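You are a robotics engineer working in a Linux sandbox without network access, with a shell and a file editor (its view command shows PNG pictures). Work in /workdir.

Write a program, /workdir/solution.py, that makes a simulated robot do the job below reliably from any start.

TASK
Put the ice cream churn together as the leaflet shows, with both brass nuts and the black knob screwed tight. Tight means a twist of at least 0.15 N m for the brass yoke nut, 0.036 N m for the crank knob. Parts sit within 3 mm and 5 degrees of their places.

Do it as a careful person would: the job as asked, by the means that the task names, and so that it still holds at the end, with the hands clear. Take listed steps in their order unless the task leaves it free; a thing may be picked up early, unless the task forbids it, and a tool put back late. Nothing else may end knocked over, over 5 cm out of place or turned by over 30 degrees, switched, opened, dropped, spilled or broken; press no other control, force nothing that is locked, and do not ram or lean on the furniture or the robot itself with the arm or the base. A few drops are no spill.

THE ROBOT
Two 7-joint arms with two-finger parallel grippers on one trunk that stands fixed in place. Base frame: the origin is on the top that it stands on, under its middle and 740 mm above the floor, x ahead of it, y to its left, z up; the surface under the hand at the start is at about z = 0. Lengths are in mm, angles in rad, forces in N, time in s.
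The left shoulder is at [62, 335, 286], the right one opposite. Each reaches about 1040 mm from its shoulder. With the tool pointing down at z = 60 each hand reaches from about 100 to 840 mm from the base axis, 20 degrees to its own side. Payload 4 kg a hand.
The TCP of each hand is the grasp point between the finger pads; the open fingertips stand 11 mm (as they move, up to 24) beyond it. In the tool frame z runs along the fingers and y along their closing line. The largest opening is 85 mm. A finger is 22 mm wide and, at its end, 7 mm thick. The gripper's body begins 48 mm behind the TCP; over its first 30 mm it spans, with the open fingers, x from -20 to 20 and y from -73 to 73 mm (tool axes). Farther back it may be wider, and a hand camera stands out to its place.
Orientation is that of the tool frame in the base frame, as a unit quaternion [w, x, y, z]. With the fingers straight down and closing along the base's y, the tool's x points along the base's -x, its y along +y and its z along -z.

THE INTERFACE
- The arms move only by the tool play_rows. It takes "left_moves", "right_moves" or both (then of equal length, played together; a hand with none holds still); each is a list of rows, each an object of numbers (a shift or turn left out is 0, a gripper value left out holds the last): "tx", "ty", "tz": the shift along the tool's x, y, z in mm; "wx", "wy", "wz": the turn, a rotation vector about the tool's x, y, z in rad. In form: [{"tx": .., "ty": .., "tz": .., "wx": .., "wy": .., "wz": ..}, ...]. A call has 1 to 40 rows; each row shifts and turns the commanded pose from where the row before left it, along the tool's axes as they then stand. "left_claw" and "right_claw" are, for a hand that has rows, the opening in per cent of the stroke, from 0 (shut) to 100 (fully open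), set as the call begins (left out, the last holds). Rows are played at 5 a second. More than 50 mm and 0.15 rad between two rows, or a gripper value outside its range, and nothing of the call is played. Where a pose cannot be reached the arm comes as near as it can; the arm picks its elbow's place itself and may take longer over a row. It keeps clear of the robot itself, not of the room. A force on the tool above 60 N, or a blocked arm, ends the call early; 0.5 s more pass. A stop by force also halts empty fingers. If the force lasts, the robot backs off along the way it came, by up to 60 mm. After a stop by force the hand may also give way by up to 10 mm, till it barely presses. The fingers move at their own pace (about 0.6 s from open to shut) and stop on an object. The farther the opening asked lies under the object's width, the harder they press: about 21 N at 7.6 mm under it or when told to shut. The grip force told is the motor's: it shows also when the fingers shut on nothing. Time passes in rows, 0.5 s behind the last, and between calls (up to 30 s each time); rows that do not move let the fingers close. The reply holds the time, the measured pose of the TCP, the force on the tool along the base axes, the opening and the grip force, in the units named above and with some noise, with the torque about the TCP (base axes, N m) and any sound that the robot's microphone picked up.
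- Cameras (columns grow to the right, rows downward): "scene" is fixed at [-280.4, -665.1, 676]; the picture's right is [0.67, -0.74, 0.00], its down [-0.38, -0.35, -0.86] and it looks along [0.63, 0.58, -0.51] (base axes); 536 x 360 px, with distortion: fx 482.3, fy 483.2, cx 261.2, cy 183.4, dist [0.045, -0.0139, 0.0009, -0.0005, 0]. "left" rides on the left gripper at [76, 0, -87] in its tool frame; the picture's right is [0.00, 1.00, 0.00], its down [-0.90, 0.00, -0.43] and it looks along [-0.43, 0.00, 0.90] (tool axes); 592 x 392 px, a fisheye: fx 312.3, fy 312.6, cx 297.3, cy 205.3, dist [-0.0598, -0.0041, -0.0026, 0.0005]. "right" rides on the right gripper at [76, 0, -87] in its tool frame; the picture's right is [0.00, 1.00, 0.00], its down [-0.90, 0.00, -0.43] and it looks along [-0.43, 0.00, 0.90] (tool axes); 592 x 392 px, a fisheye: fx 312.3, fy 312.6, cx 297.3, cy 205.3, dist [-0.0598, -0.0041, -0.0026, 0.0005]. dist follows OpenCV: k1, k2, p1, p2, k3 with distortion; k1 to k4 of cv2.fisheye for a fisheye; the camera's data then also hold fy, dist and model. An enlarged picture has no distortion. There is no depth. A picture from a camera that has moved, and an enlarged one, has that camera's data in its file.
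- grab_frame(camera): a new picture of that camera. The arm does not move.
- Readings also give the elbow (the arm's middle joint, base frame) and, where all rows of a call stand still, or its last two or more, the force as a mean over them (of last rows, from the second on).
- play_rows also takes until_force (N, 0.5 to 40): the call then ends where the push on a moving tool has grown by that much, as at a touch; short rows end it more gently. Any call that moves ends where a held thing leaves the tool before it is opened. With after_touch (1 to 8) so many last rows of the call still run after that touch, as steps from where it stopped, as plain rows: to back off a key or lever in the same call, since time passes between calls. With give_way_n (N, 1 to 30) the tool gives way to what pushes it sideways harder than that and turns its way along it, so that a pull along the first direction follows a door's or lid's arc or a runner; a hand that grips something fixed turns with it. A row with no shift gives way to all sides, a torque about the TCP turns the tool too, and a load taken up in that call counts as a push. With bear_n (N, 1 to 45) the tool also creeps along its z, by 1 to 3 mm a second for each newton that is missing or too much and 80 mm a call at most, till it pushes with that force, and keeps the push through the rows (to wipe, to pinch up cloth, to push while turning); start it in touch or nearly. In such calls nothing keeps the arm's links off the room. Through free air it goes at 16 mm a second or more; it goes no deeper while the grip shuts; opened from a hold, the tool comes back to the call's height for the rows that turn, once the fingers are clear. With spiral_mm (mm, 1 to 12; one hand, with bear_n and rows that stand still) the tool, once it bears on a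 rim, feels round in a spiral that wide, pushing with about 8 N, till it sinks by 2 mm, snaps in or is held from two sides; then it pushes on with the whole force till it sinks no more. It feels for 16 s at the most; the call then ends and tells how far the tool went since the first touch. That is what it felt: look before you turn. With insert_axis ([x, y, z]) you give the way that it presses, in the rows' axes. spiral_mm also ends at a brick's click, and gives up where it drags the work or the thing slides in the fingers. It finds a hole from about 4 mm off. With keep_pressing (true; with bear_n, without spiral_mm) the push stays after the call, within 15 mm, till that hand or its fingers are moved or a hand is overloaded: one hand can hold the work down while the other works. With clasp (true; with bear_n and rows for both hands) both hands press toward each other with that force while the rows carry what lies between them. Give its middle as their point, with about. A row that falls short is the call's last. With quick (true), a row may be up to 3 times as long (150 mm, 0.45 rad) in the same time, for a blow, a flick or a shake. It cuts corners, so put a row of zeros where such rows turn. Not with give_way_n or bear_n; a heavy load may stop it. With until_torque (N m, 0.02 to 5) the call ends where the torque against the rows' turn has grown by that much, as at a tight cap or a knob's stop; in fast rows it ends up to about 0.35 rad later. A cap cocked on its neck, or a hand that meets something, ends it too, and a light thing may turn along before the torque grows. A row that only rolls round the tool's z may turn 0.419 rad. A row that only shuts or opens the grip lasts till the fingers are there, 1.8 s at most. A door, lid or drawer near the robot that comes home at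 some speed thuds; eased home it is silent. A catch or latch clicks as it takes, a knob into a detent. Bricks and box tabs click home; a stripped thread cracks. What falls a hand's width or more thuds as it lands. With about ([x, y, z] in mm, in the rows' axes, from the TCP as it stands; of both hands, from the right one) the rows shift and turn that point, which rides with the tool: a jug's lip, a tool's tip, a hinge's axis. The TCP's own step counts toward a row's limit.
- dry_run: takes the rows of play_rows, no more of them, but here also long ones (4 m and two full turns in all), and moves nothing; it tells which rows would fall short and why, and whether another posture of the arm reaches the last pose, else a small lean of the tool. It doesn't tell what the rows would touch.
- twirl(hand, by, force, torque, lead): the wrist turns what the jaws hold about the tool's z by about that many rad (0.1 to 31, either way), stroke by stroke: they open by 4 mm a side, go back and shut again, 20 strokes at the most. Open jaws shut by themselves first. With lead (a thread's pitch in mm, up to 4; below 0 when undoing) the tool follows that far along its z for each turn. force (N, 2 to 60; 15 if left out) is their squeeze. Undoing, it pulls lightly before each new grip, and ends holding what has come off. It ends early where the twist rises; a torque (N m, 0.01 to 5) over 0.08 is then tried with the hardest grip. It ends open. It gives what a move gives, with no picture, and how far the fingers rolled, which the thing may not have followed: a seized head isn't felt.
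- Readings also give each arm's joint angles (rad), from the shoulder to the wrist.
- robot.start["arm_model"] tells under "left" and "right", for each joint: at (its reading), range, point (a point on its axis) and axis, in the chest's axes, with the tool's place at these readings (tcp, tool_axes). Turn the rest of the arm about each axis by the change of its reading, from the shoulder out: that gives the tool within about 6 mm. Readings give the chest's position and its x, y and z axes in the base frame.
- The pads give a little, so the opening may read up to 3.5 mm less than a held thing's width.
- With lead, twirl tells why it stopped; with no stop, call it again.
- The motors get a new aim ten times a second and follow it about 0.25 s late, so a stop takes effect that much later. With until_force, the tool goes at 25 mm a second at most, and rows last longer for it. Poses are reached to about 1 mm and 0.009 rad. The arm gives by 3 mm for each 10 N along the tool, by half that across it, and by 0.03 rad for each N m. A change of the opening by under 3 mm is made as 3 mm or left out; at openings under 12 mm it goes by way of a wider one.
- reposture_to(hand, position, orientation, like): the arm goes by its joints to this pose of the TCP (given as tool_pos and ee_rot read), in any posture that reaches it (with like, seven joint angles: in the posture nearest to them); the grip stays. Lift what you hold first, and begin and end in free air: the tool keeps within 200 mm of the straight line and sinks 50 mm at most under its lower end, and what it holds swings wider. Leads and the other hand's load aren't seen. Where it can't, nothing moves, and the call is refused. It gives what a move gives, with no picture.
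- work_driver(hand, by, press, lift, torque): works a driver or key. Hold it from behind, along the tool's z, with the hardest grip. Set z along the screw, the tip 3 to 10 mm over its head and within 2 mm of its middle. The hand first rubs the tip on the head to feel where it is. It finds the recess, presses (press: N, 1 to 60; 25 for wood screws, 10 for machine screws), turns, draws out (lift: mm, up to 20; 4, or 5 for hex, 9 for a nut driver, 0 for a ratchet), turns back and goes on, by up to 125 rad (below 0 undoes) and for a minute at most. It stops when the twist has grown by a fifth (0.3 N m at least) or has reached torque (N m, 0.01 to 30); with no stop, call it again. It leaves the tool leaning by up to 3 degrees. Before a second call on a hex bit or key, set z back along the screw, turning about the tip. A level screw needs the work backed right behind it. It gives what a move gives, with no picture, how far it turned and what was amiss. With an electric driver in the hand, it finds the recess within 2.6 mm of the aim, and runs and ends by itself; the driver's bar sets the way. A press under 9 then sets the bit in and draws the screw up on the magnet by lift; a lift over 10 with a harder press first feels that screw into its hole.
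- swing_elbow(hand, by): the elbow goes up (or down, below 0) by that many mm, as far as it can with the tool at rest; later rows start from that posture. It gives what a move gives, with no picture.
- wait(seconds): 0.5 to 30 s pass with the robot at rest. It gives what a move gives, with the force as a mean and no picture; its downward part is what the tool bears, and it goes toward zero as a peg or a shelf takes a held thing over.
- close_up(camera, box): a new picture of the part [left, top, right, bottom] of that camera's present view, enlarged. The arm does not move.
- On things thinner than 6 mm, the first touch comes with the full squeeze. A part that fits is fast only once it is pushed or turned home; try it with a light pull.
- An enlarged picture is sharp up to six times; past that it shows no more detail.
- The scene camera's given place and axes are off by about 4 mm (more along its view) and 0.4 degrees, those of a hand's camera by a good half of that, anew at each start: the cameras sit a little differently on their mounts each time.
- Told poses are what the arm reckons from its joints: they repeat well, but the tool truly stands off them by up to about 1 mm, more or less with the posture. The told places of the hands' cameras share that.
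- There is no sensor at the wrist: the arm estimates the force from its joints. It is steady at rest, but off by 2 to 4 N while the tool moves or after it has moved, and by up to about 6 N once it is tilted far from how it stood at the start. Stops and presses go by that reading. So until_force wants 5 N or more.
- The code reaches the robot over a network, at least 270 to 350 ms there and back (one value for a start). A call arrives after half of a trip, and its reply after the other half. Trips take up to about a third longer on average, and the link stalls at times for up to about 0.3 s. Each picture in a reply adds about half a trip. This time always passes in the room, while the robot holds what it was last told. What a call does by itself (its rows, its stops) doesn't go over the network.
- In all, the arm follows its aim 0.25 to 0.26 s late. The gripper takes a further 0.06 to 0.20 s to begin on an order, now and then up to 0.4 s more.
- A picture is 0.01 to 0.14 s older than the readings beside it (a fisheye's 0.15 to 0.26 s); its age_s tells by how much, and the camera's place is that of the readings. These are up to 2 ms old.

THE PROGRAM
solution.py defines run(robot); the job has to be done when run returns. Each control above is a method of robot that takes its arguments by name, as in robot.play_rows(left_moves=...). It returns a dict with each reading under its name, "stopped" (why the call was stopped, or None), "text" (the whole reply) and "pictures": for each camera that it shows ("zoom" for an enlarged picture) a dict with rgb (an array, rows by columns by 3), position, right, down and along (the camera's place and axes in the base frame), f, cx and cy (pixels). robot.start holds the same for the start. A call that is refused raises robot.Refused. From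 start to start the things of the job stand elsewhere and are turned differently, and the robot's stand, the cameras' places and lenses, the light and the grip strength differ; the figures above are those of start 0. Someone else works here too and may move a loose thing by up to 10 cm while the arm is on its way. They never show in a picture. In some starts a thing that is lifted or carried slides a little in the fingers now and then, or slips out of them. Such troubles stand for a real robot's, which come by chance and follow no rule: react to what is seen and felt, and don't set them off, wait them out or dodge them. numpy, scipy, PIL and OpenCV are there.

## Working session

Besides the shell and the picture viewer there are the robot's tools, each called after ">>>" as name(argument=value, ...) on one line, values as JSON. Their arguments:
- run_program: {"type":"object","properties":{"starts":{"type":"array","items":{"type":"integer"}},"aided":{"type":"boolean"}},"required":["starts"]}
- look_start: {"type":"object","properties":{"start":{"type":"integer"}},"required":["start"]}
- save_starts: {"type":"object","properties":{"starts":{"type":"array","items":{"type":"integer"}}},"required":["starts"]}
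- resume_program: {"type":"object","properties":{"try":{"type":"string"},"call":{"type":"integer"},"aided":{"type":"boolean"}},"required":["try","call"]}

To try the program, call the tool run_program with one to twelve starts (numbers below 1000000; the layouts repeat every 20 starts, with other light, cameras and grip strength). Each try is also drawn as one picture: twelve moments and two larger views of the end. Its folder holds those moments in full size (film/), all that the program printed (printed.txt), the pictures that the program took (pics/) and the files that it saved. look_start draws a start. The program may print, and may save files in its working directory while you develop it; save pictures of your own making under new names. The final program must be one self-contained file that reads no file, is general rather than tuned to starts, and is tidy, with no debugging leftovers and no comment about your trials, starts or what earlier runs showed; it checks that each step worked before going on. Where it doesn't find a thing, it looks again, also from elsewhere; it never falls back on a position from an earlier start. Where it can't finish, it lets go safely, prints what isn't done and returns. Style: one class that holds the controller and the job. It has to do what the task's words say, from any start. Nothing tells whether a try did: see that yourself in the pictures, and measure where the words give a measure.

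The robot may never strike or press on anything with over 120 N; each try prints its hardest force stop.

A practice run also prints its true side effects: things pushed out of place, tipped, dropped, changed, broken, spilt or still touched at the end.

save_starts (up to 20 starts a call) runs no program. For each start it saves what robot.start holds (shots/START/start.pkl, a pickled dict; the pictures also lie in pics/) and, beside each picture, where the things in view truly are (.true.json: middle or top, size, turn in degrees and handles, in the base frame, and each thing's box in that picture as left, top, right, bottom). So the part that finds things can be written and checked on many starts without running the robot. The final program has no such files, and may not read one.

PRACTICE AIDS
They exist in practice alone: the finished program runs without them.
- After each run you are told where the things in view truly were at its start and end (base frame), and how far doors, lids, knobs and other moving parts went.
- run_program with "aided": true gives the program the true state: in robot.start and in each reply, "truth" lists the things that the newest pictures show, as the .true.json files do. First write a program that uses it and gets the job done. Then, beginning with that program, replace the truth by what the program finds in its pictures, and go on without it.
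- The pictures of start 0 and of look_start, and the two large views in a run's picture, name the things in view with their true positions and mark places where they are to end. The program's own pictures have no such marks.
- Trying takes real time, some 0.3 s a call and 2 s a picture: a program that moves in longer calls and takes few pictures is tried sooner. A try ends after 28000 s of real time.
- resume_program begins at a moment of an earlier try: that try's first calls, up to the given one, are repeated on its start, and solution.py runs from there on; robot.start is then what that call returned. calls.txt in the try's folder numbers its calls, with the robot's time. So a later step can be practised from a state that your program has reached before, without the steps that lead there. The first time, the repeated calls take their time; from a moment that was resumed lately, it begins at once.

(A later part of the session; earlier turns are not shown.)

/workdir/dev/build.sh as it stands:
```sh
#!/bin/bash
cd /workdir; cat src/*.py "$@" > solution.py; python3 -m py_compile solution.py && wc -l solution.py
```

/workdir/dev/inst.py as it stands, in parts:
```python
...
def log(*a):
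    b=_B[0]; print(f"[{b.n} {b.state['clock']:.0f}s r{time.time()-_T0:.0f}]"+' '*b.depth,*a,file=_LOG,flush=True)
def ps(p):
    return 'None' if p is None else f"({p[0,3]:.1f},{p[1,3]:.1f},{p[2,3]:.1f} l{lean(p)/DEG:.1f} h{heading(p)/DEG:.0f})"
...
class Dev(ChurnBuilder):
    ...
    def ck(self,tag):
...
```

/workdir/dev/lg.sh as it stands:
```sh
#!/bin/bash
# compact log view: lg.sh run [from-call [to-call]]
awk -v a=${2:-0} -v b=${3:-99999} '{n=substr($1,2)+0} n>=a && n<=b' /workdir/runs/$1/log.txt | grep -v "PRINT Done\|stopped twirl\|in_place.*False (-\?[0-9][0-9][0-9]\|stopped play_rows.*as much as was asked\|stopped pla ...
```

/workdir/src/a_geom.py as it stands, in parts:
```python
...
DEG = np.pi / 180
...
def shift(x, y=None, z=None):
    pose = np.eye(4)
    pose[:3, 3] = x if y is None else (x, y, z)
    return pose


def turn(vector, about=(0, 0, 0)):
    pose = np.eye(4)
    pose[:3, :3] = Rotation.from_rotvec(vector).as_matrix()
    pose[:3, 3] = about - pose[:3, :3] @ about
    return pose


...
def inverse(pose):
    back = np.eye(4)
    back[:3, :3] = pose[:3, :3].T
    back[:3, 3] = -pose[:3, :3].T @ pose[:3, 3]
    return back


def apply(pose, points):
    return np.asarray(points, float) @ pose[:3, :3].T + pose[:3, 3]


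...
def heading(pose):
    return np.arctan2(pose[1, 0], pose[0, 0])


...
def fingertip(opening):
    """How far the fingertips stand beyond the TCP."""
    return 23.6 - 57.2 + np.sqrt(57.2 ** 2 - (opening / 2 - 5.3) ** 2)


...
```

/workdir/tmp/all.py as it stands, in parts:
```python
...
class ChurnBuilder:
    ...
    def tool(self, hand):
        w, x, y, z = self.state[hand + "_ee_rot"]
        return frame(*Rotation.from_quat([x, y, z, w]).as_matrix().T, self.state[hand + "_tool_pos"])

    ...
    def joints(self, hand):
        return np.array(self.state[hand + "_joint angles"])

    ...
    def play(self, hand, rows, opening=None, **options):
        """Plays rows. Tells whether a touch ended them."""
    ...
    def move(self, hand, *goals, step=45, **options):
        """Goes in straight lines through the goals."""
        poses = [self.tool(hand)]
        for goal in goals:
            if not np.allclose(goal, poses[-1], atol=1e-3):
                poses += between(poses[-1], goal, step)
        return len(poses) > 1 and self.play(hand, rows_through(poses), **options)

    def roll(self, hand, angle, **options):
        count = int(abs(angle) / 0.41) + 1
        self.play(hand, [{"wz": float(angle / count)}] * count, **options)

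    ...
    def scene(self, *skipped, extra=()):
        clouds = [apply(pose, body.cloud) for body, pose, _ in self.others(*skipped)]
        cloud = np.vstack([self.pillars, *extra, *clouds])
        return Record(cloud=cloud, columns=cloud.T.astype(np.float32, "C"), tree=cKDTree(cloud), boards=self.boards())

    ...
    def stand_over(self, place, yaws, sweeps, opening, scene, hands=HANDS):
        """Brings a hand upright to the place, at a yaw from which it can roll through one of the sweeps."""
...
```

```bash
cd /workdir; sed -n 500,536p runs/030_start12/calls.txt | cut -c1-260; ls runs/030_start12 | head -80 | tr '\n' ' '
```

```text
500 852.4 s close_up
501 853.4 s dry_run
502 857.3 s play_rows
503 858.4 s play_rows
504 861.8 s play_rows
505 863.3 s play_rows
506 871.2 s play_rows
507 872.3 s play_rows
508 876.7 s play_rows
509 878.3 s play_rows
510 886.4 s play_rows
511 887.4 s play_rows
512 892.1 s play_rows
513 893.5 s play_rows
514 901.3 s play_rows
515 902.4 s play_rows
516 907.0 s play_rows
517 908.6 s play_rows
518 916.4 s play_rows
519 917.5 s play_rows
520 922.2 s play_rows
521 923.6 s play_rows
522 931.4 s play_rows
523 932.5 s play_rows
524 937.4 s play_rows
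525 938.7 s play_rows
526 946.5 s play_rows
527 947.6 s play_rows
528 952.3 s play_rows
529 953.6 s play_rows
530 961.5 s play_rows
531 962.6 s play_rows
532 967.3 s play_rows
533 968.8 s play_rows
534 969.2 s dry_run
535 970.8 s play_rows
536 973.3 s play_rows
calls.txt ck_0112step_171.50_1808.0.pkl ck_0143insert_258.50_880.1.pkl ck_0162locate_292.10_557.7.pkl ck_0181step_320.30_667.2.pkl ck_0232insert_417.20_556.7.pkl ck_0251locate_452.10_634.1.pkl ck_0270step_478.20_667.7.pkl ck_0323insert_558.30_752.3.pkl ck_0342locate_588.20_623.8.pkl ck_0361step_614.60_667.9.pkl ck_0393insert_681.20_1303.6.pkl ck_0412locate_711.10_1734.5.pkl ck_0431step_733.60_1812.7.pkl ck_0462insert_796.90_273.9.pkl ck_0481locate_824.90_680.5.pkl ck_0533locate_968.80_646.6.pkl ck_0909locate_1613.80_634.9.pkl ck_1177locate_1975.50_1379.6.pkl ck_1439step_2317.10_1484.3.pkl film film.png h0157.pkl h0246.pkl h0337.pkl h0407.pkl h0476.pkl log.txt o0134_mcan.jpg o0155_scan0.jpg o0157_hcan.jpg o0181_mcan.jpg o0201_mdasher.jpg o0221_mdasher.jpg o0244_sdasher0.jpg o0246_hdasher.jpg o0270_mdasher.jpg o0291_mcover.jpg o0335_scover0.jpg o0335_scover1.jpg o0337_hcover.jpg o0361_mcover.jpg o0384_myoke.jpg o0405_syoke0.jpg o0405_syoke1.jpg o0407_hyoke.jpg o0431_myoke.jpg o0449_mfirstnut.jpg o0474_sfirstnut0.jpg o0476_hfirstnut.jpg o0500_mfirstnut.jpg o0552_tpail.jpg o0619_tpail.jpg o0637_mfirstnut.jpg o0721_tpail.jpg o0788_tpail.jpg o0806_tpail.jpg o0891_mfirstnut.jpg o0909_faillocate.jpg o0909_mfirstnut.jpg o1174_faillocate.jpg o1439_faillocate.jpg pics printed.txt solution.py 
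```

```bash
cd /workdir; cat > tmp/x2.py <<'EOF'

_c=Dev.call
def _call(self,name,**a):
    r=_c(self,name,**a)
    if getattr(self,'verbose',0) and name in('play_rows','twirl'):
        h='left' if 'left_moves' in a or a.get('hand')=='left' else 'right'
        t=r.get('truth'); t=t['things'] if isinstance(t,dict) else t or []
        T=self.tool(h)
        log('V',{k:v for k,v in a.items() if 'moves' not in k},ps(T),'z',np.round(T[:3,2]*1000),'F',r[h+'_wrist_force'],'T',r[h+'_wrist_torque'],'J',np.round(r[h+'_joint angles'],2).tolist(),[(x['centre'],x['yaw'],x.get('tilt')) for x in t if x['name'] in('brass yoke nut','ice cream pail') and x['centre'][2]>50])
    return r
Dev.call=_call
_sd=Dev.spin_down
def _spin(self,*a):
    self.verbose=1; self.ck('spin')
    try: _sd(self,*a)
    except RuntimeError: pass
    raise Stop
Dev.spin_down=_spin
EOF
dev/build.sh dev/inst.py tmp/x2.py; grep -n "spin_down\|reach " runs/030_start9/log.txt | sed -n 8,24p | cut -c1-200;  ls runs/030_start9/ck* | tail -12
```

```text
1975 solution.py
94:[381 636s r424]  reach right (195.0,310.4,81.7 l165.0 h-33) pitch -15 direct True open 40 w 24 [-1.5 -1.2 -2.   1.  -1.3  1.5 -1.3]
97:[391 651s r434]  reach right (283.1,59.2,241.9 l165.0 h-41) [-1.5 -0.7 -1.8  1.6 -0.9  1.6 -0.8]
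118:[450 751s r487]  reach left (248.5,-287.1,75.5 l176.9 h-7) pitch 0 direct True open 66 w 49.5 [ 1.   1.1 -0.7  0.9  0.6  1.3 -1.4]
121:[460 768s r498]  reach left (278.6,62.2,219.1 l180.0 h-24) [ 0.   0.4 -1.2  1.9  0.4  1.1 -0.9]
137:[519 865s r548]  reach right (262.0,-173.6,69.3 l180.0 h-83) pitch 0 direct True open 43 w 27.2 [ 0.2  0.4 -0.5  2.4  0.6  0.4 -2.8]
140:[529 884s r560]  reach right (359.8,26.3,189.3 l180.0 h-17) [ 0.3  0.7 -0.9  1.6  0.5  1.2 -1.6]
149:[562 923s r588]  spin_down first nut 52
150:[566 931s r591]   reach right (359.1,26.2,183.3 l180.0 h-120) [ 0.2  1.1 -1.7  1.6  1.1  1.6  2.4]
162:[615 1108s r719]  reach right (359.1,26.2,158.8 l180.0 h171) [ 0.2  1.  -1.4  1.6  1.   1.4  1.3]
178:[666 1213s r766]  reach left (280.8,258.6,69.5 l165.0 h-20) pitch -15 direct True open 43 w 27.2 [-0.1  0.5 -0.5  2.3  0.4  0.7 -0.4]
181:[676 1229s r775]  reach left (202.2,96.2,190.7 l165.0 h-31) [ 0.3  0.4 -0.8  2.   0.2  1.1 -0.6]
190:[709 1274s r800]  spin_down second nut 52
191:[713 1283s r803]   reach left (199.2,98.7,183.3 l180.0 h-0) [ 0.5  0.1 -0.6  2.2  0.1  0.8 -1.1]
207:[746 1405s r888]   !! spin_down the fingertips missed the second nut
runs/030_start9/ck_0474locate_786.90_667.2.pkl
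runs/030_start9/ck_0493step_813.20_754.0.pkl
runs/030_start9/ck_0524insert_871.70_1372.5.pkl
runs/030_start9/ck_0543locate_901.50_1833.0.pkl
runs/030_start9/ck_0621locate_1137.60_1827.9.pkl
runs/030_start9/ck_0640step_1159.00_1894.5.pkl
runs/030_start9/ck_0671insert_1219.20_699.6.pkl
runs/030_start9/ck_0690locate_1246.70_630.0.pkl
runs/030_start9/ck_0746locate_1404.70_592.8.pkl
runs/030_start9/ck_1256locate_2127.80_1481.8.pkl
runs/030_start9/ck_1524locate_2482.20_1382.0.pkl
runs/030_start9/ck_1786step_2813.20_1152.3.pkl
```

>>> resume_program(try="030_start12", call=481, aided=true)

```text
start 12: the program ran to its end; ended at 1028 s after 67 calls; force stops 0; side effects: none; picture: runs/031_start12/film.png
truly, at the start (base frame, mm): ice cream pail middle [193.0, 87.0, 72.0], turned -9.0 degrees; cream can middle [324.0, 314.0, 63.0], turned -136.0 degrees; ice cream dasher middle [358.0, 103.0, 19.0], turned 0.0 degrees; can cover middle [219.0, 346.0, 21.0], turned -87.0 degrees; churn yoke middle [260.0, -255.0, 27.0], turned -2.0 degrees; ice cream crank middle [348.0, -163.0, 30.0], turned 150.0 degrees; brass yoke nut middle [201.0, 254.0, 18.0], turned -177.0 degrees; brass yoke nut middle [205.0, -95.0, 18.0], turned 167.0 degrees; crank knob middle [232.0, -195.0, 24.0], turned -48.0 degrees; churn leaflet middle [515.0, 60.0, 133.0], turned -90.0 degrees; right churn board middle [261.0, -195.0, 5.0], turned -92.0 degrees; left churn board middle [266.0, 303.0, 5.0], turned -87.0 degrees; small yellow t-shirt middle [383.0, 530.0, 38.0], its own corners (two of the hem, then the upper outer ends) [[383.0, 518.0, 27.0], [397.0, 536.0, 5.0], [324.0, 552.0, 5.0], [465.0, 570.0, 7.0]], the middle of its top edge [390.0, 591.0, 5.0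], 18% lying open; ironing basket middle [380.0, 537.0, 23.0], turned 0.0 degrees
truly, at the end (base frame, mm): ice cream pail middle [194.0, 78.0, 72.0], turned -16.0 degrees; cream can middle [194.0, 78.0, 68.0], turned -156.0 degrees; ice cream dasher middle [194.0, 77.0, 101.0], turned -36.0 degrees; can cover middle [194.0, 78.0, 128.0], turned -104.0 degrees; churn yoke middle [194.0, 78.0, 142.0], turned -16.0 degrees; ice cream crank middle [348.0, -163.0, 30.0], turned 150.0 degrees; brass yoke nut middle [201.0, 254.0, 18.0], turned -177.0 degrees; brass yoke nut middle [279.0, 55.0, 142.0], turned 48.0 degrees; crank knob middle [232.0, -195.0, 24.0], turned -48.0 degrees; churn leaflet middle [515.0, 60.0, 133.0], turned -90.0 degrees; left churn board middle [266.0, 303.0, 5.0], turned -87.0 degrees; right churn board middle [261.0, -195.0, 5.0], turned -92.0 degrees
calls 548 clock 1028.0 real 405
```

```bash
cd /workdir; grep " V " runs/031_start12/log.txt | sed -e 's/ r[0-9]*\]/]/; s/ \+/ /g' | cut -c1-270 | head -46
```

```text
[502 858s] V {'left_claw': 0.0} (280.6,72.2,245.1 l179.8 h30) z [ -4. -1. -1000.] F [0.6, -0.5, 0.8] T [0.09, 0.11, 0.08] J [0.03, 0.29, -1.02, 1.89, 0.27, 1.12, -1.68] [([193.0, 87.0, 72.0], -9.0, 0), ([280.0, 73.0, 145.0], 129.0, 0)]
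[503 859s] V {} (280.6,72.3,245.0 l179.7 h30) z [ -4. 1. -1000.] F [0.7, -0.5, 1.1] T [0.09, 0.12, 0.07] J [0.03, 0.29, -1.02, 1.89, 0.27, 1.12, -1.68] [([193.0, 87.0, 72.0], -9.0, 0), ([280.0, 73.0, 145.0], 129.0, 0)]
[504 862s] V {'until_force': 12} (281.5,73.2,182.8 l179.6 h30) z [ 5. 3. -1000.] F [0.9, 0.8, 1.8] T [-0.01, 0.12, 0.09] J [0.13, 0.39, -0.95, 2.01, 0.4, 0.93, -1.8] [([193.0, 87.0, 72.0], -9.0, 0), ([280.0, 73.0, 145.0], 129.0, 0)]
[505 864s] V {'until_force': 5} (281.6,72.3,176.9 l179.8 h30) z [ 2. -1. -1000.] F [0.8, 1.2, 2.9] T [-0.1, 0.08, 0.17] J [0.14, 0.4, -0.93, 2.02, 0.4, 0.91, -1.81] [([193.0, 87.0, 72.0], -9.0, 0), ([280.0, 73.0, 145.0], 129.0, 0)]
[506 872s] V {'bear_n': 6} (282.1,72.7,176.5 l179.9 h120) z [ 1. 2. -1000.] F [-0.6, 1.0, 6.6] T [-0.01, -0.05, 0.17] J [0.0, 1.15, -1.86, 2.02, 1.07, 1.63, 2.08] [([193.0, 87.0, 72.0], -9.0, 0), ([280.0, 73.0, 144.0], -77.0, 0)]
[507 873s] V {} (280.2,72.6,179.4 l179.7 h120) z [ 4. -0. -1000.] F [-0.2, 1.5, -0.1] T [-0.18, 0.01, 0.02] J [0.01, 1.14, -1.86, 2.02, 1.07, 1.63, 2.08] [([193.0, 87.0, 72.0], -9.0, 0), ([280.0, 73.0, 144.0], -77.0, 0)]
[508 877s] V {} (280.2,72.6,179.0 l179.8 h30) z [ 1. -4. -1000.] F [0.1, 1.5, 0.6] T [-0.09, 0.07, 0.1] J [1.87, 0.59, 1.48, 2.07, -0.67, 1.11, -0.59] [([193.0, 87.0, 72.0], -9.0, 0), ([280.0, 73.0, 144.0], -77.0, 0)]
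[509 878s] V {'until_force': 5} (281.1,72.3,176.6 l179.8 h30) z [ -1. -2. -1000.] F [1.2, -0.1, 3.2] T [0.1, 0.25, 0.08] J [1.86, 0.6, 1.47, 2.08, -0.68, 1.1, -0.58] [([193.0, 87.0, 72.0], -9.0, 0), ([280.0, 73.0, 144.0], -77.0, 0)]
[510 886s] V {'bear_n': 6} (280.4,73.0,176.0 l179.9 h121) z [ 2. -1. -1000.] F [-1.2, 1.4, -1.0] T [-0.16, -0.09, 0.17] J [0.38, 0.3, -0.59, 2.03, 0.22, 0.86, 3.08] [([194.0, 79.0, 72.0], -14.0, 0), ([279.0, 57.0, 143.0], 47.0, 0)]
[511 887s] V {} (281.1,72.2,180.8 l179.7 h121) z [ 2. -4. -1000.] F [0.5, 0.8, -0.4] T [-0.03, -0.02, 0.12] J [0.35, 0.3, -0.63, 2.02, 0.23, 0.88, 3.07] [([194.0, 79.0, 72.0], -14.0, 0), ([279.0, 57.0, 143.0], 47.0, 0)]
[512 892s] V {} (281.4,72.1,181.1 l179.8 h30) z [ 4. 1. -1000.] F [0.3, 1.8, -1.2] T [-0.27, -0.02, 0.06] J [1.88, 0.79, 1.68, 2.06, -0.82, 1.3, -0.4] [([194.0, 79.0, 72.0], -14.0, 0), ([279.0, 57.0, 143.0], 47.0, 0)]
[513 894s] V {'until_force': 5} (282.1,72.6,175.9 l180.0 h30) z [ 0. 0. -1000.] F [-1.2, 0.4, 2.1] T [0.02, -0.21, 0.06] J [1.87, 0.79, 1.67, 2.07, -0.83, 1.29, -0.39] [([194.0, 79.0, 72.0], -14.0, 0), ([279.0, 57.0, 143.0], 47.0, 0)]
[514 902s] V {'bear_n': 6} (281.5,73.2,175.7 l179.9 h121) z [ 1. 2. -1000.] F [-1.0, 0.4, 3.5] T [0.0, -0.17, 0.01] J [0.38, 0.31, -0.6, 2.03, 0.23, 0.87, 3.07] [([194.0, 79.0, 72.0], -14.0, 0), ([279.0, 57.0, 143.0], 4.0, 0)]
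[515 903s] V {} (281.0,72.1,179.1 l179.9 h121) z [ -1. -2. -1000.] F [0.8, 0.4, 2.4] T [-0.04, 0.1, 0.06] J [0.34, 0.31, -0.64, 2.02, 0.24, 0.88, 3.06] [([194.0, 79.0, 72.0], -14.0, 0), ([279.0, 57.0, 143.0], 4.0, 0)]
[516 907s] V {} (280.5,71.6,179.1 l179.6 h30) z [ 3. -5. -1000.] F [0.3, 0.5, 0.6] T [-0.08, 0.02, 0.02] J [1.88, 0.79, 1.68, 2.07, -0.83, 1.3, -0.39] [([194.0, 79.0, 72.0], -14.0, 0), ([279.0, 57.0, 143.0], 4.0, 0)]
[517 909s] V {'until_force': 5} (281.5,72.2,175.8 l179.6 h30) z [ -5. -3. -1000.] F [-0.4, -0.1, 2.4] T [-0.09, 0.03, 0.03] J [1.86, 0.79, 1.67, 2.07, -0.83, 1.29, -0.38] [([194.0, 79.0, 72.0], -14.0, 0), ([279.0, 57.0, 143.0], 4.0, 0)]
[518 917s] V {'bear_n': 6} (282.5,73.1,175.5 l179.7 h121) z [ 4. -0. -1000.] F [1.0, 1.4, 5.0] T [-0.07, -0.08, 0.2] J [0.38, 0.31, -0.6, 2.03, 0.23, 0.87, 3.07] [([194.0, 79.0, 72.0], -15.0, 0), ([279.0, 56.0, 143.0], -45.0, 0)]
[519 918s] V {} (279.3,72.3,179.1 l179.4 h121) z [ -10. 3. -1000.] F [0.0, 1.7, 0.9] T [-0.24, 0.03, 0.17] J [0.34, 0.32, -0.65, 2.02, 0.24, 0.89, 3.06] [([194.0, 79.0, 72.0], -15.0, 0), ([279.0, 56.0, 143.0], -45.0, 0)]
[520 922s] V {} (279.8,71.8,179.2 l179.5 h30) z [ -7. -4. -1000.] F [-0.2, 1.2, 1.6] T [-0.13, -0.03, 0.05] J [1.87, 0.79, 1.68, 2.07, -0.83, 1.31, -0.39] [([194.0, 79.0, 72.0], -15.0, 0), ([279.0, 56.0, 143.0], -45.0, 0)]
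[521 924s] V {'until_force': 5} (280.5,71.5,175.6 l179.7 h30) z [ -4. 1. -1000.] F [-0.2, 0.3, 0.6] T [0.07, -0.09, 0.11] J [1.87, 0.79, 1.67, 2.07, -0.83, 1.3, -0.39] [([194.0, 79.0, 72.0], -15.0, 0), ([279.0, 56.0, 143.0], -46.0, 0)]
[522 932s] V {'bear_n': 6} (280.6,72.7,175.5 l179.8 h121) z [ -3. 2. -1000.] F [2.1, 2.3, 1.7] T [-0.11, 0.22, 0.05] J [0.37, 0.31, -0.61, 2.03, 0.23, 0.87, 3.07] [([194.0, 79.0, 72.0], -15.0, 0), ([279.0, 56.0, 143.0], -90.0, 0)]
[523 933s] V {} (280.2,72.4,179.2 l179.7 h121) z [ -5. -2. -1000.] F [-0.3, 0.5, 1.6] T [-0.05, -0.02, 0.09] J [0.34, 0.31, -0.65, 2.02, 0.24, 0.88, 3.06] [([194.0, 79.0, 72.0], -15.0, 0), ([279.0, 56.0, 143.0], -90.0, 0)]
[524 938s] V {} (280.0,72.0,178.8 l179.9 h30) z [ 1. -2. -1000.] F [-0.4, 0.9, 1.6] T [-0.07, -0.21, 0.12] J [1.88, 0.79, 1.68, 2.07, -0.83, 1.3, -0.39] [([194.0, 79.0, 72.0], -15.0, 0), ([279.0, 56.0, 143.0], -90.0, 0)]
[525 939s] V {'until_force': 5} (281.0,71.8,175.4 l179.8 h30) z [ -1. -2. -1000.] F [0.9, 1.0, 2.7] T [-0.12, 0.11, 0.18] J [1.87, 0.79, 1.67, 2.08, -0.83, 1.29, -0.38] [([194.0, 79.0, 72.0], -15.0, 0), ([279.0, 56.0, 143.0], -90.0, 0)]
[526 947s] V {'bear_n': 6} (282.0,72.8,175.7 l179.7 h121) z [ 4. 2. -1000.] F [0.8, 1.0, 0.9] T [-0.15, 0.13, 0.06] J [0.38, 0.31, -0.6, 2.03, 0.23, 0.87, 3.06] [([194.0, 79.0, 72.0], -15.0, 0), ([279.0, 56.0, 143.0], -126.0, 0)]
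[527 948s] V {} (279.6,71.9,179.6 l179.5 h121) z [ -4. -7. -1000.] F [0.0, 0.2, -0.1] T [-0.03, -0.02, 0.05] J [0.33, 0.31, -0.65, 2.03, 0.23, 0.88, 3.07] [([194.0, 79.0, 72.0], -15.0, 0), ([279.0, 56.0, 143.0], -126.0, 0)]
[528 953s] V {} (279.8,72.1,179.1 l179.6 h30) z [ -2. -7. -1000.] F [0.7, 1.1, 0.7] T [-0.14, 0.18, 0.11] J [1.88, 0.75, 1.65, 2.07, -0.8, 1.26, -0.42] [([194.0, 79.0, 72.0], -15.0, 0), ([279.0, 56.0, 143.0], -126.0, 0)]
[529 954s] V {'until_force': 5} (280.2,71.9,175.3 l179.4 h30) z [ -6. -8. -1000.] F [0.8, 2.2, 2.5] T [-0.31, 0.05, 0.01] J [1.87, 0.75, 1.64, 2.08, -0.81, 1.25, -0.41] [([194.0, 79.0, 72.0], -15.0, 0), ([279.0, 56.0, 143.0], -126.0, 0)]
[530 962s] V {'bear_n': 6} (280.4,72.6,175.2 l179.8 h121) z [ -1. 3. -1000.] F [1.3, 3.5, 3.2] T [-0.34, 0.07, 0.09] J [0.38, 0.31, -0.6, 2.03, 0.23, 0.87, 3.07] [([194.0, 79.0, 72.0], -15.0, 0), ([279.0, 56.0, 143.0], -164.0, 0)]
[531 963s] V {} (280.8,71.8,178.8 l179.7 h121) z [ -4. -2. -1000.] F [0.1, 0.8, -0.4] T [-0.02, -0.01, 0.06] J [0.34, 0.32, -0.65, 2.02, 0.24, 0.88, 3.06] [([194.0, 79.0, 72.0], -15.0, 0), ([279.0, 56.0, 143.0], -164.0, 0)]
[532 968s] V {} (280.5,72.1,178.1 l179.7 h31) z [ -3. -3. -1000.] F [0.4, 1.0, 0.1] T [-0.12, 0.09, 0.09] J [1.87, 0.76, 1.65, 2.07, -0.81, 1.27, -0.42] [([194.0, 79.0, 72.0], -15.0, 0), ([279.0, 56.0, 143.0], -164.0, 0)]
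[533 969s] V {'until_force': 5} (281.0,71.7,175.3 l179.6 h30) z [ -5. -3. -1000.] F [1.3, 0.9, 1.5] T [-0.28, 0.12, 0.04] J [1.87, 0.76, 1.64, 2.07, -0.81, 1.26, -0.41] [([194.0, 79.0, 72.0], -15.0, 0), ([279.0, 56.0, 143.0], -164.0, 0)]
[534 977s] V {'bear_n': 6} (282.6,73.2,176.2 l179.8 h121) z [ 1. -3. -1000.] F [-0.3, 1.0, 1.0] T [-0.24, 0.11, 0.06] J [0.36, 0.31, -0.61, 2.03, 0.23, 0.87, 3.07] [([194.0, 79.0, 72.0], -15.0, 0), ([279.0, 56.0, 143.0], 155.0, 0)]
[535 978s] V {} (279.2,71.6,177.5 l179.7 h121) z [ -3. -5. -1000.] F [-0.1, 1.9, 0.3] T [-0.33, -0.07, 0.01] J [0.31, 0.32, -0.69, 2.03, 0.26, 0.88, 3.04] [([194.0, 79.0, 72.0], -15.0, 0), ([279.0, 56.0, 143.0], 155.0, 0)]
[536 983s] V {} (279.2,71.4,177.9 l179.7 h30) z [ -3. -3. -1000.] F [0.4, 2.0, 0.1] T [-0.27, 0.09, -0.04] J [1.88, 0.72, 1.61, 2.07, -0.78, 1.23, -0.45] [([194.0, 79.0, 72.0], -15.0, 0), ([279.0, 56.0, 143.0], 155.0, 0)]
[537 984s] V {'until_force': 5} (280.0,71.8,175.3 l179.7 h30) z [ -3. -3. -1000.] F [1.0, 1.4, 1.6] T [-0.18, 0.22, 0.0] J [1.87, 0.72, 1.61, 2.08, -0.78, 1.22, -0.44] [([194.0, 79.0, 72.0], -15.0, 0), ([279.0, 56.0, 143.0], 155.0, 0)]
[538 992s] V {'bear_n': 6} (280.3,72.4,175.1 l179.9 h121) z [ 1. 2. -1000.] F [2.7, 0.8, 2.1] T [-0.09, 0.35, 0.21] J [0.38, 0.31, -0.6, 2.03, 0.23, 0.87, 3.07] [([194.0, 79.0, 72.0], -15.0, 0), ([279.0, 56.0, 142.0], 116.0, 0)]
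[539 993s] V {} (281.4,71.9,179.8 l179.8 h121) z [ -3. -1. -1000.] F [0.7, 0.0, 1.0] T [-0.03, 0.17, 0.05] J [0.35, 0.31, -0.64, 2.02, 0.23, 0.88, 3.07] [([194.0, 79.0, 72.0], -15.0, 0), ([279.0, 56.0, 142.0], 116.0, 0)]
[540 998s] V {} (280.6,72.5,178.5 l179.8 h30) z [ -1. -2. -1000.] F [0.1, 1.8, 2.3] T [-0.23, 0.02, 0.09] J [1.87, 0.79, 1.68, 2.07, -0.82, 1.3, -0.39] [([194.0, 79.0, 72.0], -15.0, 0), ([279.0, 56.0, 142.0], 116.0, 0)]
[541 999s] V {'until_force': 5} (281.0,72.6,175.2 l179.7 h30) z [ -3. -5. -1000.] F [1.1, 1.4, 2.1] T [-0.14, 0.22, 0.14] J [1.86, 0.78, 1.66, 2.08, -0.83, 1.29, -0.38] [([194.0, 79.0, 72.0], -15.0, 0), ([279.0, 56.0, 142.0], 116.0, 0)]
[542 1007s] V {'bear_n': 6} (281.7,72.8,174.8 l179.9 h121) z [ -1. -2. -1000.] F [1.5, 2.9, 2.7] T [-0.3, 0.13, 0.11] J [0.38, 0.31, -0.6, 2.03, 0.23, 0.86, 3.08] [([194.0, 78.0, 72.0], -16.0, 0), ([279.0, 55.0, 142.0], 79.0, 0)]
[543 1008s] V {} (279.7,71.7,177.9 l179.7 h121) z [ -3. -5. -1000.] F [1.1, 0.6, 0.1] T [-0.06, 0.11, 0.11] J [0.32, 0.32, -0.67, 2.02, 0.25, 0.88, 3.05] [([194.0, 78.0, 72.0], -16.0, 0), ([279.0, 55.0, 142.0], 79.0, 0)]
[544 1013s] V {} (279.8,71.9,178.3 l179.7 h30) z [ -4. 1. -1000.] F [-0.9, 1.1, 0.0] T [-0.05, -0.06, 0.18] J [1.87, 0.76, 1.65, 2.07, -0.8, 1.27, -0.42] [([194.0, 78.0, 72.0], -16.0, 0), ([279.0, 55.0, 142.0], 79.0, 0)]
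[545 1014s] V {'until_force': 5} (281.1,71.3,174.9 l179.7 h30) z [ -4. 1. -1000.] F [-0.7, 1.7, 4.7] T [-0.21, -0.04, 0.04] J [1.87, 0.76, 1.64, 2.07, -0.81, 1.26, -0.42] [([194.0, 78.0, 72.0], -16.0, 0), ([279.0, 55.0, 142.0], 79.0, 0)]
[546 1022s] V {'bear_n': 6} (280.4,73.0,174.8 l179.9 h121) z [ 1. 2. -1000.] F [2.4, 3.1, 1.2] T [-0.31, 0.31, -0.05] J [0.39, 0.31, -0.59, 2.03, 0.22, 0.86, 3.08] [([194.0, 78.0, 72.0], -16.0, 0), ([279.0, 55.0, 142.0], 48.0, 0)]
[547 1023s] V {} (281.6,71.9,178.1 l180.0 h121) z [ 0. 0. -1000.] F [0.0, -0.3, 0.0] T [0.03, -0.02, -0.07] J [0.35, 0.31, -0.64, 2.02, 0.24, 0.88, 3.06] [([194.0, 78.0, 72.0], -16.0, 0), ([279.0, 55.0, 142.0], 48.0, 0)]
```

```bash
cd /workdir; ls runs/031_start12/ck*; cat > tmp/x2.py <<'EOF'

def J(b,h): return np.round(b.joints(h),2).tolist(),b.state[h+'_elbow']
def run(robot):
    b=Dev(robot); h='left'
    top=apply(b.things['first nut'].pose,17*Z)
    plan=b.stand_over(top+Z*(fingertip(0)+30),np.arange(0,360,30)*DEG,(0.2,),0,b.scene('first nut'),[h])
    b.roll(h,-b.joints(h)[6]*b.arms[h].senses[6]); log('X0',*J(b,h))
    for sweep in (1.6,2.4,3.1):
        b.roll(h,-sweep/2); log('X start',sweep,*J(b,h))
        for k in range(2):
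            b.roll(h,sweep); log('X +',*J(b,h))
            b.roll(h,-sweep); log('X -',*J(b,h))
        b.roll(h,sweep/2)
    for a in [0.4]*6+[-0.4]*12+[0.4]*6:
        b.roll(h,a); log('X step',a,*J(b,h))
EOF
dev/build.sh dev/inst.py tmp/x2.py
```

```text
runs/031_start12/ck_0500spin_851.90_740.7.pkl
1972 solution.py
```

>>> resume_program(try="030_start12", call=481, aided=true)

```text
start 12: the program ran to its end; ended at 906 s after 48 calls; force stops 0; side effects: none; picture: runs/032_start12/film.png
truly, at the start (base frame, mm): ice cream pail middle [193.0, 87.0, 72.0], turned -9.0 degrees; cream can middle [324.0, 314.0, 63.0], turned -136.0 degrees; ice cream dasher middle [358.0, 103.0, 19.0], turned 0.0 degrees; can cover middle [219.0, 346.0, 21.0], turned -87.0 degrees; churn yoke middle [260.0, -255.0, 27.0], turned -2.0 degrees; ice cream crank middle [348.0, -163.0, 30.0], turned 150.0 degrees; brass yoke nut middle [201.0, 254.0, 18.0], turned -177.0 degrees; brass yoke nut middle [205.0, -95.0, 18.0], turned 167.0 degrees; crank knob middle [232.0, -195.0, 24.0], turned -48.0 degrees; churn leaflet middle [515.0, 60.0, 133.0], turned -90.0 degrees; right churn board middle [261.0, -195.0, 5.0], turned -92.0 degrees; left churn board middle [266.0, 303.0, 5.0], turned -87.0 degrees; small yellow t-shirt middle [383.0, 530.0, 38.0], its own corners (two of the hem, then the upper outer ends) [[383.0, 518.0, 27.0], [397.0, 536.0, 5.0], [324.0, 552.0, 5.0], [465.0, 570.0, 7.0]], the middle of its top edge [390.0, 591.0, 5.0], 18% lying open; ironing basket middle [380.0, 537.0, 23.0], turned 0.0 degrees
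truly, at the end (base frame, mm): ice cream pail middle [193.0, 87.0, 72.0], turned -9.0 degrees; cream can middle [193.0, 87.0, 68.0], turned -149.0 degrees; ice cream dasher middle [194.0, 88.0, 101.0], turned -25.0 degrees; can cover middle [194.0, 87.0, 128.0], turned -95.0 degrees; churn yoke middle [193.0, 87.0, 142.0], turned -9.0 degrees; ice cream crank middle [348.0, -163.0, 30.0], turned 150.0 degrees; brass yoke nut middle [201.0, 254.0, 18.0], turned -177.0 degrees; brass yoke nut middle [280.0, 73.0, 145.0], turned 129.0 degrees; crank knob middle [232.0, -195.0, 24.0], turned -48.0 degrees; churn leaflet middle [515.0, 60.0, 133.0], turned -90.0 degrees; left churn board middle [266.0, 303.0, 5.0], turned -87.0 degrees; right churn board middle [261.0, -195.0, 5.0], turned -92.0 degrees
```

```bash
cd /workdir; grep " X" runs/032_start12/log.txt | sed -e 's/ r[0-9]*\]/]/; s/ \+/ /g' | cut -c1-200
```

```text
[487 834s] X0 [-0.1, 0.78, -1.61, 1.97, 0.82, 1.32, -0.37] [348.0, 371.9, 590.0]
[488 836s] X start 1.6 [0.03, 0.38, -1.08, 1.97, 0.4, 1.02, -0.7] [212.2, 333.9, 678.0]
[489 838s] X + [-0.08, 0.9, -1.72, 1.97, 0.9, 1.43, 0.31] [382.1, 369.2, 553.8]
[490 840s] X - [0.35, 0.25, -0.62, 1.98, 0.18, 0.96, -0.46] [157.8, 300.9, 694.1]
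[491 842s] X + [-0.08, 0.9, -1.72, 1.96, 0.9, 1.44, 0.32] [383.1, 368.0, 554.1]
[492 844s] X - [0.35, 0.26, -0.62, 1.97, 0.18, 0.96, -0.46] [159.0, 301.0, 693.9]
[494 848s] X start 2.4 [0.57, 0.22, -0.34, 1.98, 0.09, 0.96, -0.75] [137.8, 286.2, 697.1]
[495 850s] X + [-0.09, 0.86, -1.68, 1.96, 0.87, 1.39, 0.76] [370.9, 371.0, 567.1]
[496 853s] X - [0.86, 0.2, 0.0, 1.99, -0.0, 0.95, -0.65] [117.9, 271.1, 698.0]
[497 855s] X + [-0.09, 0.86, -1.68, 1.96, 0.87, 1.4, 0.75] [372.0, 370.0, 565.0]
[498 858s] X - [0.86, 0.2, 0.0, 1.99, -0.0, 0.95, -0.65] [117.9, 270.9, 698.0]
[500 862s] X start 3.1 [1.08, 0.2, 0.26, 2.0, -0.06, 0.95, -0.93] [104.0, 258.9, 698.0]
[501 865s] X + [-0.09, 0.88, -1.7, 1.97, 0.89, 1.41, 1.08] [377.1, 370.0, 559.9]
[502 868s] X - [1.3, 0.21, 0.52, 2.01, -0.12, 0.96, -0.86] [90.1, 245.9, 696.9]
[503 872s] X + [-0.09, 0.88, -1.71, 1.97, 0.89, 1.41, 1.08] [378.1, 370.7, 558.8]
[504 875s] X - [1.29, 0.21, 0.51, 2.0, -0.12, 0.96, -0.87] [90.1, 246.0, 696.9]
[506 878s] X step 0.4 [0.13, 0.32, -0.93, 1.98, 0.31, 0.99, 0.61] [188.0, 322.0, 686.8]
[507 879s] X step 0.4 [-0.04, 0.46, -1.22, 1.96, 0.5, 1.06, 0.8] [239.9, 346.8, 665.9]
[508 880s] X step 0.4 [-0.11, 0.66, -1.49, 1.97, 0.72, 1.21, 0.95] [310.1, 369.2, 621.8]
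[509 882s] X step 0.4 [-0.08, 0.89, -1.72, 1.97, 0.9, 1.43, 1.11] [381.9, 369.1, 555.0]
[510 883s] X step 0.4 [-0.04, 1.0, -1.81, 1.97, 0.96, 1.55, 1.42] [409.0, 359.1, 518.9]
[511 884s] X step 0.4 [-0.0, 1.1, -1.9, 1.97, 1.01, 1.66, 1.74] [431.8, 345.1, 483.1]
[512 885s] X step -0.4 [-0.08, 0.87, -1.7, 1.97, 0.88, 1.42, 1.53] [376.0, 368.0, 561.1]
[513 886s] X step -0.4 [-0.1, 0.64, -1.46, 1.96, 0.7, 1.2, 1.36] [304.9, 365.1, 626.1]
[514 888s] X step -0.4 [-0.03, 0.44, -1.21, 1.97, 0.49, 1.06, 1.21] [235.8, 344.9, 667.9]
[515 889s] X step -0.4 [0.15, 0.31, -0.89, 1.97, 0.3, 0.99, 1.01] [185.1, 319.0, 688.1]
[516 890s] X step -0.4 [0.37, 0.25, -0.6, 1.98, 0.18, 0.96, 0.74] [155.9, 300.1, 695.1]
[517 891s] X step -0.4 [0.61, 0.22, -0.3, 1.98, 0.09, 0.96, 0.45] [135.1, 284.0, 697.0]
[518 892s] X step -0.4 [0.84, 0.2, -0.02, 1.99, 0.01, 0.95, 0.13] [120.0, 271.0, 698.0]
[519 894s] X step -0.4 [1.07, 0.19, 0.25, 2.0, -0.06, 0.95, -0.19] [104.0, 260.0, 698.1]
[520 895s] X step -0.4 [1.32, 0.21, 0.55, 2.01, -0.13, 0.96, -0.51] [89.1, 244.0, 697.0]
[521 896s] X step -0.4 [1.55, 0.24, 0.84, 2.02, -0.22, 0.97, -0.8] [70.0, 226.1, 692.9]
[522 897s] X step -0.4 [1.77, 0.32, 1.16, 2.02, -0.34, 1.01, -1.05] [42.0, 192.9, 682.9]
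[523 899s] X step -0.4 [1.9, 0.48, 1.46, 2.02, -0.54, 1.12, -1.21] [5.0, 136.1, 654.9]
[524 900s] X step 0.4 [1.77, 0.32, 1.16, 2.02, -0.35, 1.01, -1.04] [41.0, 193.0, 683.0]
[525 901s] X step 0.4 [1.55, 0.24, 0.84, 2.01, -0.21, 0.98, -0.8] [70.0, 223.9, 693.0]
[526 902s] X step 0.4 [1.33, 0.21, 0.56, 2.0, -0.13, 0.96, -0.5] [88.0, 243.0, 697.2]
[527 904s] X step 0.4 [1.08, 0.2, 0.26, 2.0, -0.06, 0.95, -0.18] [104.9, 258.9, 698.0]
[528 905s] X step 0.4 [0.85, 0.2, -0.01, 1.99, 0.01, 0.95, 0.14] [118.1, 271.2, 697.9]
[529 906s] X step 0.4 [0.62, 0.21, -0.29, 1.99, 0.08, 0.95, 0.46] [133.9, 283.8, 698.0]
```

```bash
cd /workdir; cat > tmp/x2.py <<'EOF'

def TR(b):
    t=b.state.get('truth'); t=t['things'] if isinstance(t,dict) else t or []
    n=[x for x in t if x['name']=='brass yoke nut' and x['centre'][2]>50][0]; return np.array(n['centre']),n['yaw']
def run(robot):
    b=Dev(robot); h='left'
    top=apply(b.things['first nut'].pose,17*Z)
    plan=b.stand_over(top+Z*(fingertip(0)+6),[30*DEG+np.pi,30*DEG],(4.7,),0,b.scene('first nut'),[h])
    start=plan.goal; c0=TR(b)[0]; s0=start.copy()
    for mode,val,step in [('bear',3,.41)]*3+[('bear',2,.41)]*2+[('pos',0,.41)]*2+[('pos',-.7,.41)]*2+[('bear',3,.15)]*2+[('bear',6,.15)]*2:
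        c,y=TR(b); start[:2,3]=s0[:2,3]+(c-c0)[:2]
        b.move(h,start)
        t=b.move(h,shift(0,0,-13)@start,until_force=5); zt=b.tool(h)[2,3]; F=b.state[h+'_wrist_force'][2]
        start=shift(0,0,zt+4-start[2,3])@start
        n=int(4.7/step)+1; t0=b.state['clock']
        if mode=='bear': b.play(h,[{'wz':4.7/n}]*n,bear_n=val)
        else: b.play(h,[{'tz':val}]+[{'wz':4.7/n,'tz':.6/n}]*n)
        c2,y2=TR(b)
        log('X',mode,val,step,'touch',t,zt,F,'end z',b.tool(h)[2,3],'F',b.state[h+'_wrist_force'],'turned',(y-y2)%360,'drift',c2-c,'t %.1f'%(b.state['clock']-t0),np.round(b.joints(h),1))
        rolled=(heading(inverse(start)@b.tool(h))+0.5)%(2*np.pi)-0.5
        b.move(h,start@turn(Z*rolled)); b.roll(h,-rolled)
EOF
dev/build.sh dev/inst.py tmp/x2.py
```

```text
1978 solution.py
```

>>> resume_program(try="030_start12", call=481, aided=true)

```text
start 12: the program ran to its end; ended at 1028 s after 70 calls; force stops 0; side effects: none; picture: runs/033_start12/film.png
truly, at the start (base frame, mm): ice cream pail middle [193.0, 87.0, 72.0], turned -9.0 degrees; cream can middle [324.0, 314.0, 63.0], turned -136.0 degrees; ice cream dasher middle [358.0, 103.0, 19.0], turned 0.0 degrees; can cover middle [219.0, 346.0, 21.0], turned -87.0 degrees; churn yoke middle [260.0, -255.0, 27.0], turned -2.0 degrees; ice cream crank middle [348.0, -163.0, 30.0], turned 150.0 degrees; brass yoke nut middle [201.0, 254.0, 18.0], turned -177.0 degrees; brass yoke nut middle [205.0, -95.0, 18.0], turned 167.0 degrees; crank knob middle [232.0, -195.0, 24.0], turned -48.0 degrees; churn leaflet middle [515.0, 60.0, 133.0], turned -90.0 degrees; right churn board middle [261.0, -195.0, 5.0], turned -92.0 degrees; left churn board middle [266.0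, 303.0, 5.0], turned -87.0 degrees; small yellow t-shirt middle [383.0, 530.0, 38.0], its own corners (two of the hem, then the upper outer ends) [[383.0, 518.0, 27.0], [397.0, 536.0, 5.0], [324.0, 552.0, 5.0], [465.0, 570.0, 7.0]], the middle of its top edge [390.0, 591.0, 5.0], 18% lying open; ironing basket middle [380.0, 537.0, 23.0], turned 0.0 degrees
truly, at the end (base frame, mm): ice cream pail middle [194.0, 86.0, 72.0], turned -10.0 degrees; cream can middle [194.0, 86.0, 68.0], turned -149.0 degrees; ice cream dasher middle [194.0, 87.0, 101.0], turned -26.0 degrees; can cover middle [194.0, 86.0, 128.0], turned -96.0 degrees; churn yoke middle [193.0, 87.0, 142.0], turned -10.0 degrees; ice cream crank middle [348.0, -163.0, 30.0], turned 150.0 degrees; brass yoke nut middle [201.0, 254.0, 18.0], turned -177.0 degrees; brass yoke nut middle [280.0, 71.0, 142.0], turned 158.0 degrees; crank knob middle [232.0, -195.0, 24.0], turned -48.0 degrees; churn leaflet middle [515.0, 60.0, 133.0], turned -90.0 degrees; left churn board middle [266.0, 303.0, 5.0], turned -87.0 degrees; right churn board middle [261.0, -195.0, 5.0], turned -92.0 degrees
```

```bash
cd /workdir; grep " X" runs/033_start12/log.txt | sed -e 's/ r[0-9]*\]/]/; s/ \+/ /g' | cut -c1-220; W=200 dev/lg.sh 030_start12 684 1200 | grep -v "reposture\|wound\|dry"; W=200 dev/lg.sh 030_start9 743 1300 | grep -v "reposture\|wound\|dry"
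```

```text
[489 844s] X bear 3 0.41 touch True 177.0 0.9 end z 176.7 F [0.7, 1.2, 5.0] turned 53.0 drift [ 0. 0. -1.] t 7.9 [ 0. 1.2 -1.9 2. 1.1 1.7 2.1]
[494 860s] X bear 3 0.41 touch True 177.0 2.4 end z 178.6 F [0.5, 0.5, 1.6] turned 89.0 drift [0. 0. 0.] t 7.9 [ 0.4 0.3 -0.6 2. 0.2 0.9 3.1]
[499 876s] X bear 3 0.41 touch True 176.7 3.8 end z 179.2 F [0.3, 0.5, 1.6] turned 93.0 drift [0. 0. 0.] t 8.0 [ 0.4 0.3 -0.6 2. 0.2 0.9 3.1]
[504 892s] X bear 2 0.41 touch True 176.7 1.4 end z 179.6 F [1.5, 0.2, 1.7] turned 19.0 drift [0. 0. 0.] t 8.0 [ 0.4 0.3 -0.6 2. 0.2 0.9 3.1]
[509 908s] X bear 2 0.41 touch True 176.6 1.6 end z 179.5 F [0.1, 1.9, 1.0] turned 25.0 drift [0. 0. 0.] t 8.0 [ 0.4 0.3 -0.6 2. 0.2 0.9 3.1]
[514 921s] X pos 0 0.41 touch True 176.5 0.9 end z 176.3 F [0.2, 0.5, 1.0] turned 53.0 drift [0. 0. 0.] t 4.5 [-0. 1. -1.7 2. 1. 1.5 2.2]
[519 933s] X pos 0 0.41 touch True 176.2 2.5 end z 176.0 F [-0.3, 1.5, 0.5] turned 45.0 drift [ 0. 0. -1.] t 4.5 [-0.1 0.8 -1.5 2. 0.9 1.2 2.4]
[524 946s] X pos -0.7 0.41 touch True 176.2 1.2 end z 177.2 F [1.0, 1.9, 2.1] turned 36.0 drift [0. 0. 0.] t 4.5 [-0.1 0.9 -1.6 2. 0.9 1.3 2.3]
[529 958s] X pos -0.7 0.41 touch True 176.0 3.0 end z 176.5 F [0.4, 0.4, 1.9] turned 37.0 drift [0. 0. 0.] t 4.4 [-0.1 0.8 -1.6 2. 0.9 1.3 2.3]
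[534 974s] X bear 3 0.15 touch True 175.9 0.9 end z 177.9 F [1.6, 1.6, 1.7] turned 82.0 drift [0. 0. 0.] t 8.0 [ 0.4 0.3 -0.6 2. 0.2 0.9 3.1]
[539 990s] X bear 3 0.15 touch True 175.4 2.0 end z 177.6 F [0.0, 0.1, 0.8] turned 90.0 drift [0. 0. 0.] t 8.1 [ 0.4 0.3 -0.6 2. 0.2 0.9 3.1]
[544 1006s] X bear 6 0.15 touch True 175.4 3.6 end z 177.0 F [-1.3, 0.6, 1.5] turned 222.0 drift [ 0. -1. -1.] t 7.9 [ 0.4 0.3 -0.6 2. 0.2 0.9 3.1]
[549 1022s] X bear 6 0.15 touch True 174.9 2.5 end z 176.0 F [0.9, 0.9, 1.8] turned 207.0 drift [ 0. -1. 0.] t 7.9 [ 0.4 0.3 -0.6 2. 0.2 0.9 3.1]
[696 1314s]  !! tighten_nut the left hand met something on its way
[696 1314s] PRINT Setback: the left hand met something on its way.
[696 1314s] clear_hands
[703 1340s] locate first nut
[721 1367s]  still_there pail False 0.24 2164mm
[721 1367s]  survey
[788 1454s]   still_there pail True 0.30 1081mm
[788 1454s]  take_stock -> gone []
[806 1482s]  still_there pail False 0.25 2256mm
[806 1482s]  survey
[873 1562s]  take_stock -> gone []
[891 1590s]  measure -> first nut (274.4,36.4,133.1 l4.2 h-52) 0.16 err[ 3.9  7.9 -0.4] t0 y18.0
[891 1590s]   search first nut (212.8,38.4,24.9 l88.3 h-56) 0.50 err[ -52.3    2.5 -116.9] t0 y18.0
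[891 1590s]  take_stock -> gone ['first nut']
[909 1614s]  measure -> first nut (213.3,38.4,21.8 l82.6 h-51) 0.18 err[ -51.4    2.8 -119.1] t0 y18.0
[909 1614s]   search first nut (127.3,19.8,24.0 l88.2 h51) 0.43 err[-138.2   -2.  -117.7] t0 y18.0
[909 1614s]  take_stock -> gone ['first nut']
[909 1614s]  !! locate the first nut is not to be found
[909 1614s]     best agreement 0.47
[909 1614s] PRINT Setback: the first nut is not to be found.
[909 1614s] locate first nut
[909 1614s]  survey
[976 1706s]   search first nut (148.1,-272.1,13.7 l80.6 h-175) 0.37 err[-130.3 -301.4 -126.9] t0 y18.0
[976 1706s]  take_stock -> gone ['first nut']
[976 1706s]  survey
[1042 1790s]   search first nut (610.5,231.5,16.3 l86.5 h7) 0.39 err[ 339.   158.5 -127.2] t0 y-74.0
[1042 1790s]  take_stock -> gone ['first nut']
[1042 1790s]  survey
[1108 1874s]   search first nut (222.6,-189.4,8.1 l39.0 h-16) 0.20 err[ -42.5 -220.5 -127.3] t0 y18.0
[1108 1874s]  take_stock -> gone ['first nut']
[1108 1874s]  survey
[1174 1964s]   search first nut (220.5,90.6,25.5 l95.9 h-133) 0.40 err[ -54.    24.  -119.4] t0 y-74.0
[1174 1964s]  take_stock -> gone ['first nut']
[1174 1964s]  !! locate the first nut is not to be found
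[1174 1964s]     best agreement 0.53
[1174 1964s] PRINT Setback: the first nut is not to be found.
[1174 1964s] clear_hands
[1177 1976s] locate first nut
[1177 1976s]  survey
[743 1398s]   TRUTH moved ice cream pail [279.0, 63.0, 72.0] -> [292.0, 73.0, 72.0] tilt 0
[743 1398s]   TRUTH moved cream can [279.0, 63.0, 68.0] -> [292.0, 73.0, 68.0] tilt 0
[743 1398s]   TRUTH moved ice cream dasher [281.0, 62.0, 101.0] -> [293.0, 73.0, 101.0] tilt 0
[743 1398s]   TRUTH moved can cover [280.0, 62.0, 128.0] -> [293.0, 73.0, 128.0] tilt 0
[743 1398s]   TRUTH moved churn yoke [280.0, 63.0, 142.0] -> [293.0, 73.0, 142.0] tilt 0
[743 1398s]   stopped play_rows stopped in row 12 (left hand): the force on the tool passed its limit at 60 N (the readings are from after the stop); 
[746 1405s]   !! spin_down the fingertips missed the second nut
[746 1405s] PRINT Setback: the fingertips missed the second nut.
[746 1405s] locate second nut
[765 1431s]  still_there pail False 0.12 2206mm
[765 1431s]  survey
[834 1533s]   still_there pail False 0.18 2303mm
[834 1533s]   search pail (292.1,73.8,0.2 l0.1 h152) 0.69 err[0.1 0.6 0.2] t0 y137.0
[834 1533s]   LUGS turned (292.1,73.8,0.2 l0.1 h152) -> (292.1,73.8,0.2 l0.1 h-53) err[0.1 0.6 0.2] t0 y137.0
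[834 1533s]  take_stock -> gone ['pail']
[852 1564s]  measure -> second nut (238.1,146.1,134.5 l0.0 h-39) 0.12 err[10.1 13.1  3. ] t0 y-159.0
[852 1564s]   search second nut (149.8,205.9,11.2 l82.0 h172) 0.27 err[ -86.4   74.9 -127.6] t0 y-159.0
[852 1564s]  take_stock -> gone ['second nut']
[852 1564s]  survey
[921 1661s]   search second nut (382.3,-74.7,-3.4 l14.2 h2) 0.24 err[  23.3  -88.3 -133.1] t0 y-21.0
[921 1661s]  take_stock -> gone ['second nut']
[921 1661s]  survey
[991 1775s]   search second nut (423.5,-135.5,12.0 l83.8 h-175) 0.37 err[  58.  -148.8 -125.1] t0 y-21.0
[991 1775s]  take_stock -> gone ['second nut']
[991 1775s]  !! locate the second nut is not to be found
[991 1775s]     best agreement 0.73
[991 1775s] PRINT Setback: the second nut is not to be found.
[991 1775s] clear_hands
[995 1791s] locate second nut
[995 1791s]  survey
[1058 1868s]   search second nut (613.2,258.3,10.1 l87.2 h163) 0.38 err[ 247.7  245.7 -127.5] t0 y-21.0
[1058 1868s]  take_stock -> gone ['second nut']
[1058 1868s]  survey
[1124 1949s]   search second nut (380.2,370.2,11.0 l95.4 h-13) 0.18 err[ 143.7  237.7 -129.8] t0 y-159.0
[1124 1949s]  take_stock -> gone ['second nut']
[1124 1949s]  survey
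[1190 2039s]   search second nut (423.8,254.9,12.8 l83.9 h177) 0.36 err[ 187.4  122.2 -126.3] t0 y-159.0
[1190 2039s]  take_stock -> gone ['second nut']
[1190 2039s]  survey
[1256 2128s]   search second nut (382.3,-74.6,-3.0 l15.2 h-1) 0.51 err[  23.1  -87.8 -132.8] t0 y-21.0
[1256 2128s]  take_stock -> gone ['second nut']
[1256 2128s]  !! locate the second nut is not to be found
[1256 2128s]     best agreement 0.46
[1256 2128s] PRINT Setback: the second nut is not to be found.
[1256 2128s] locate second nut
[1256 2128s]  survey
```

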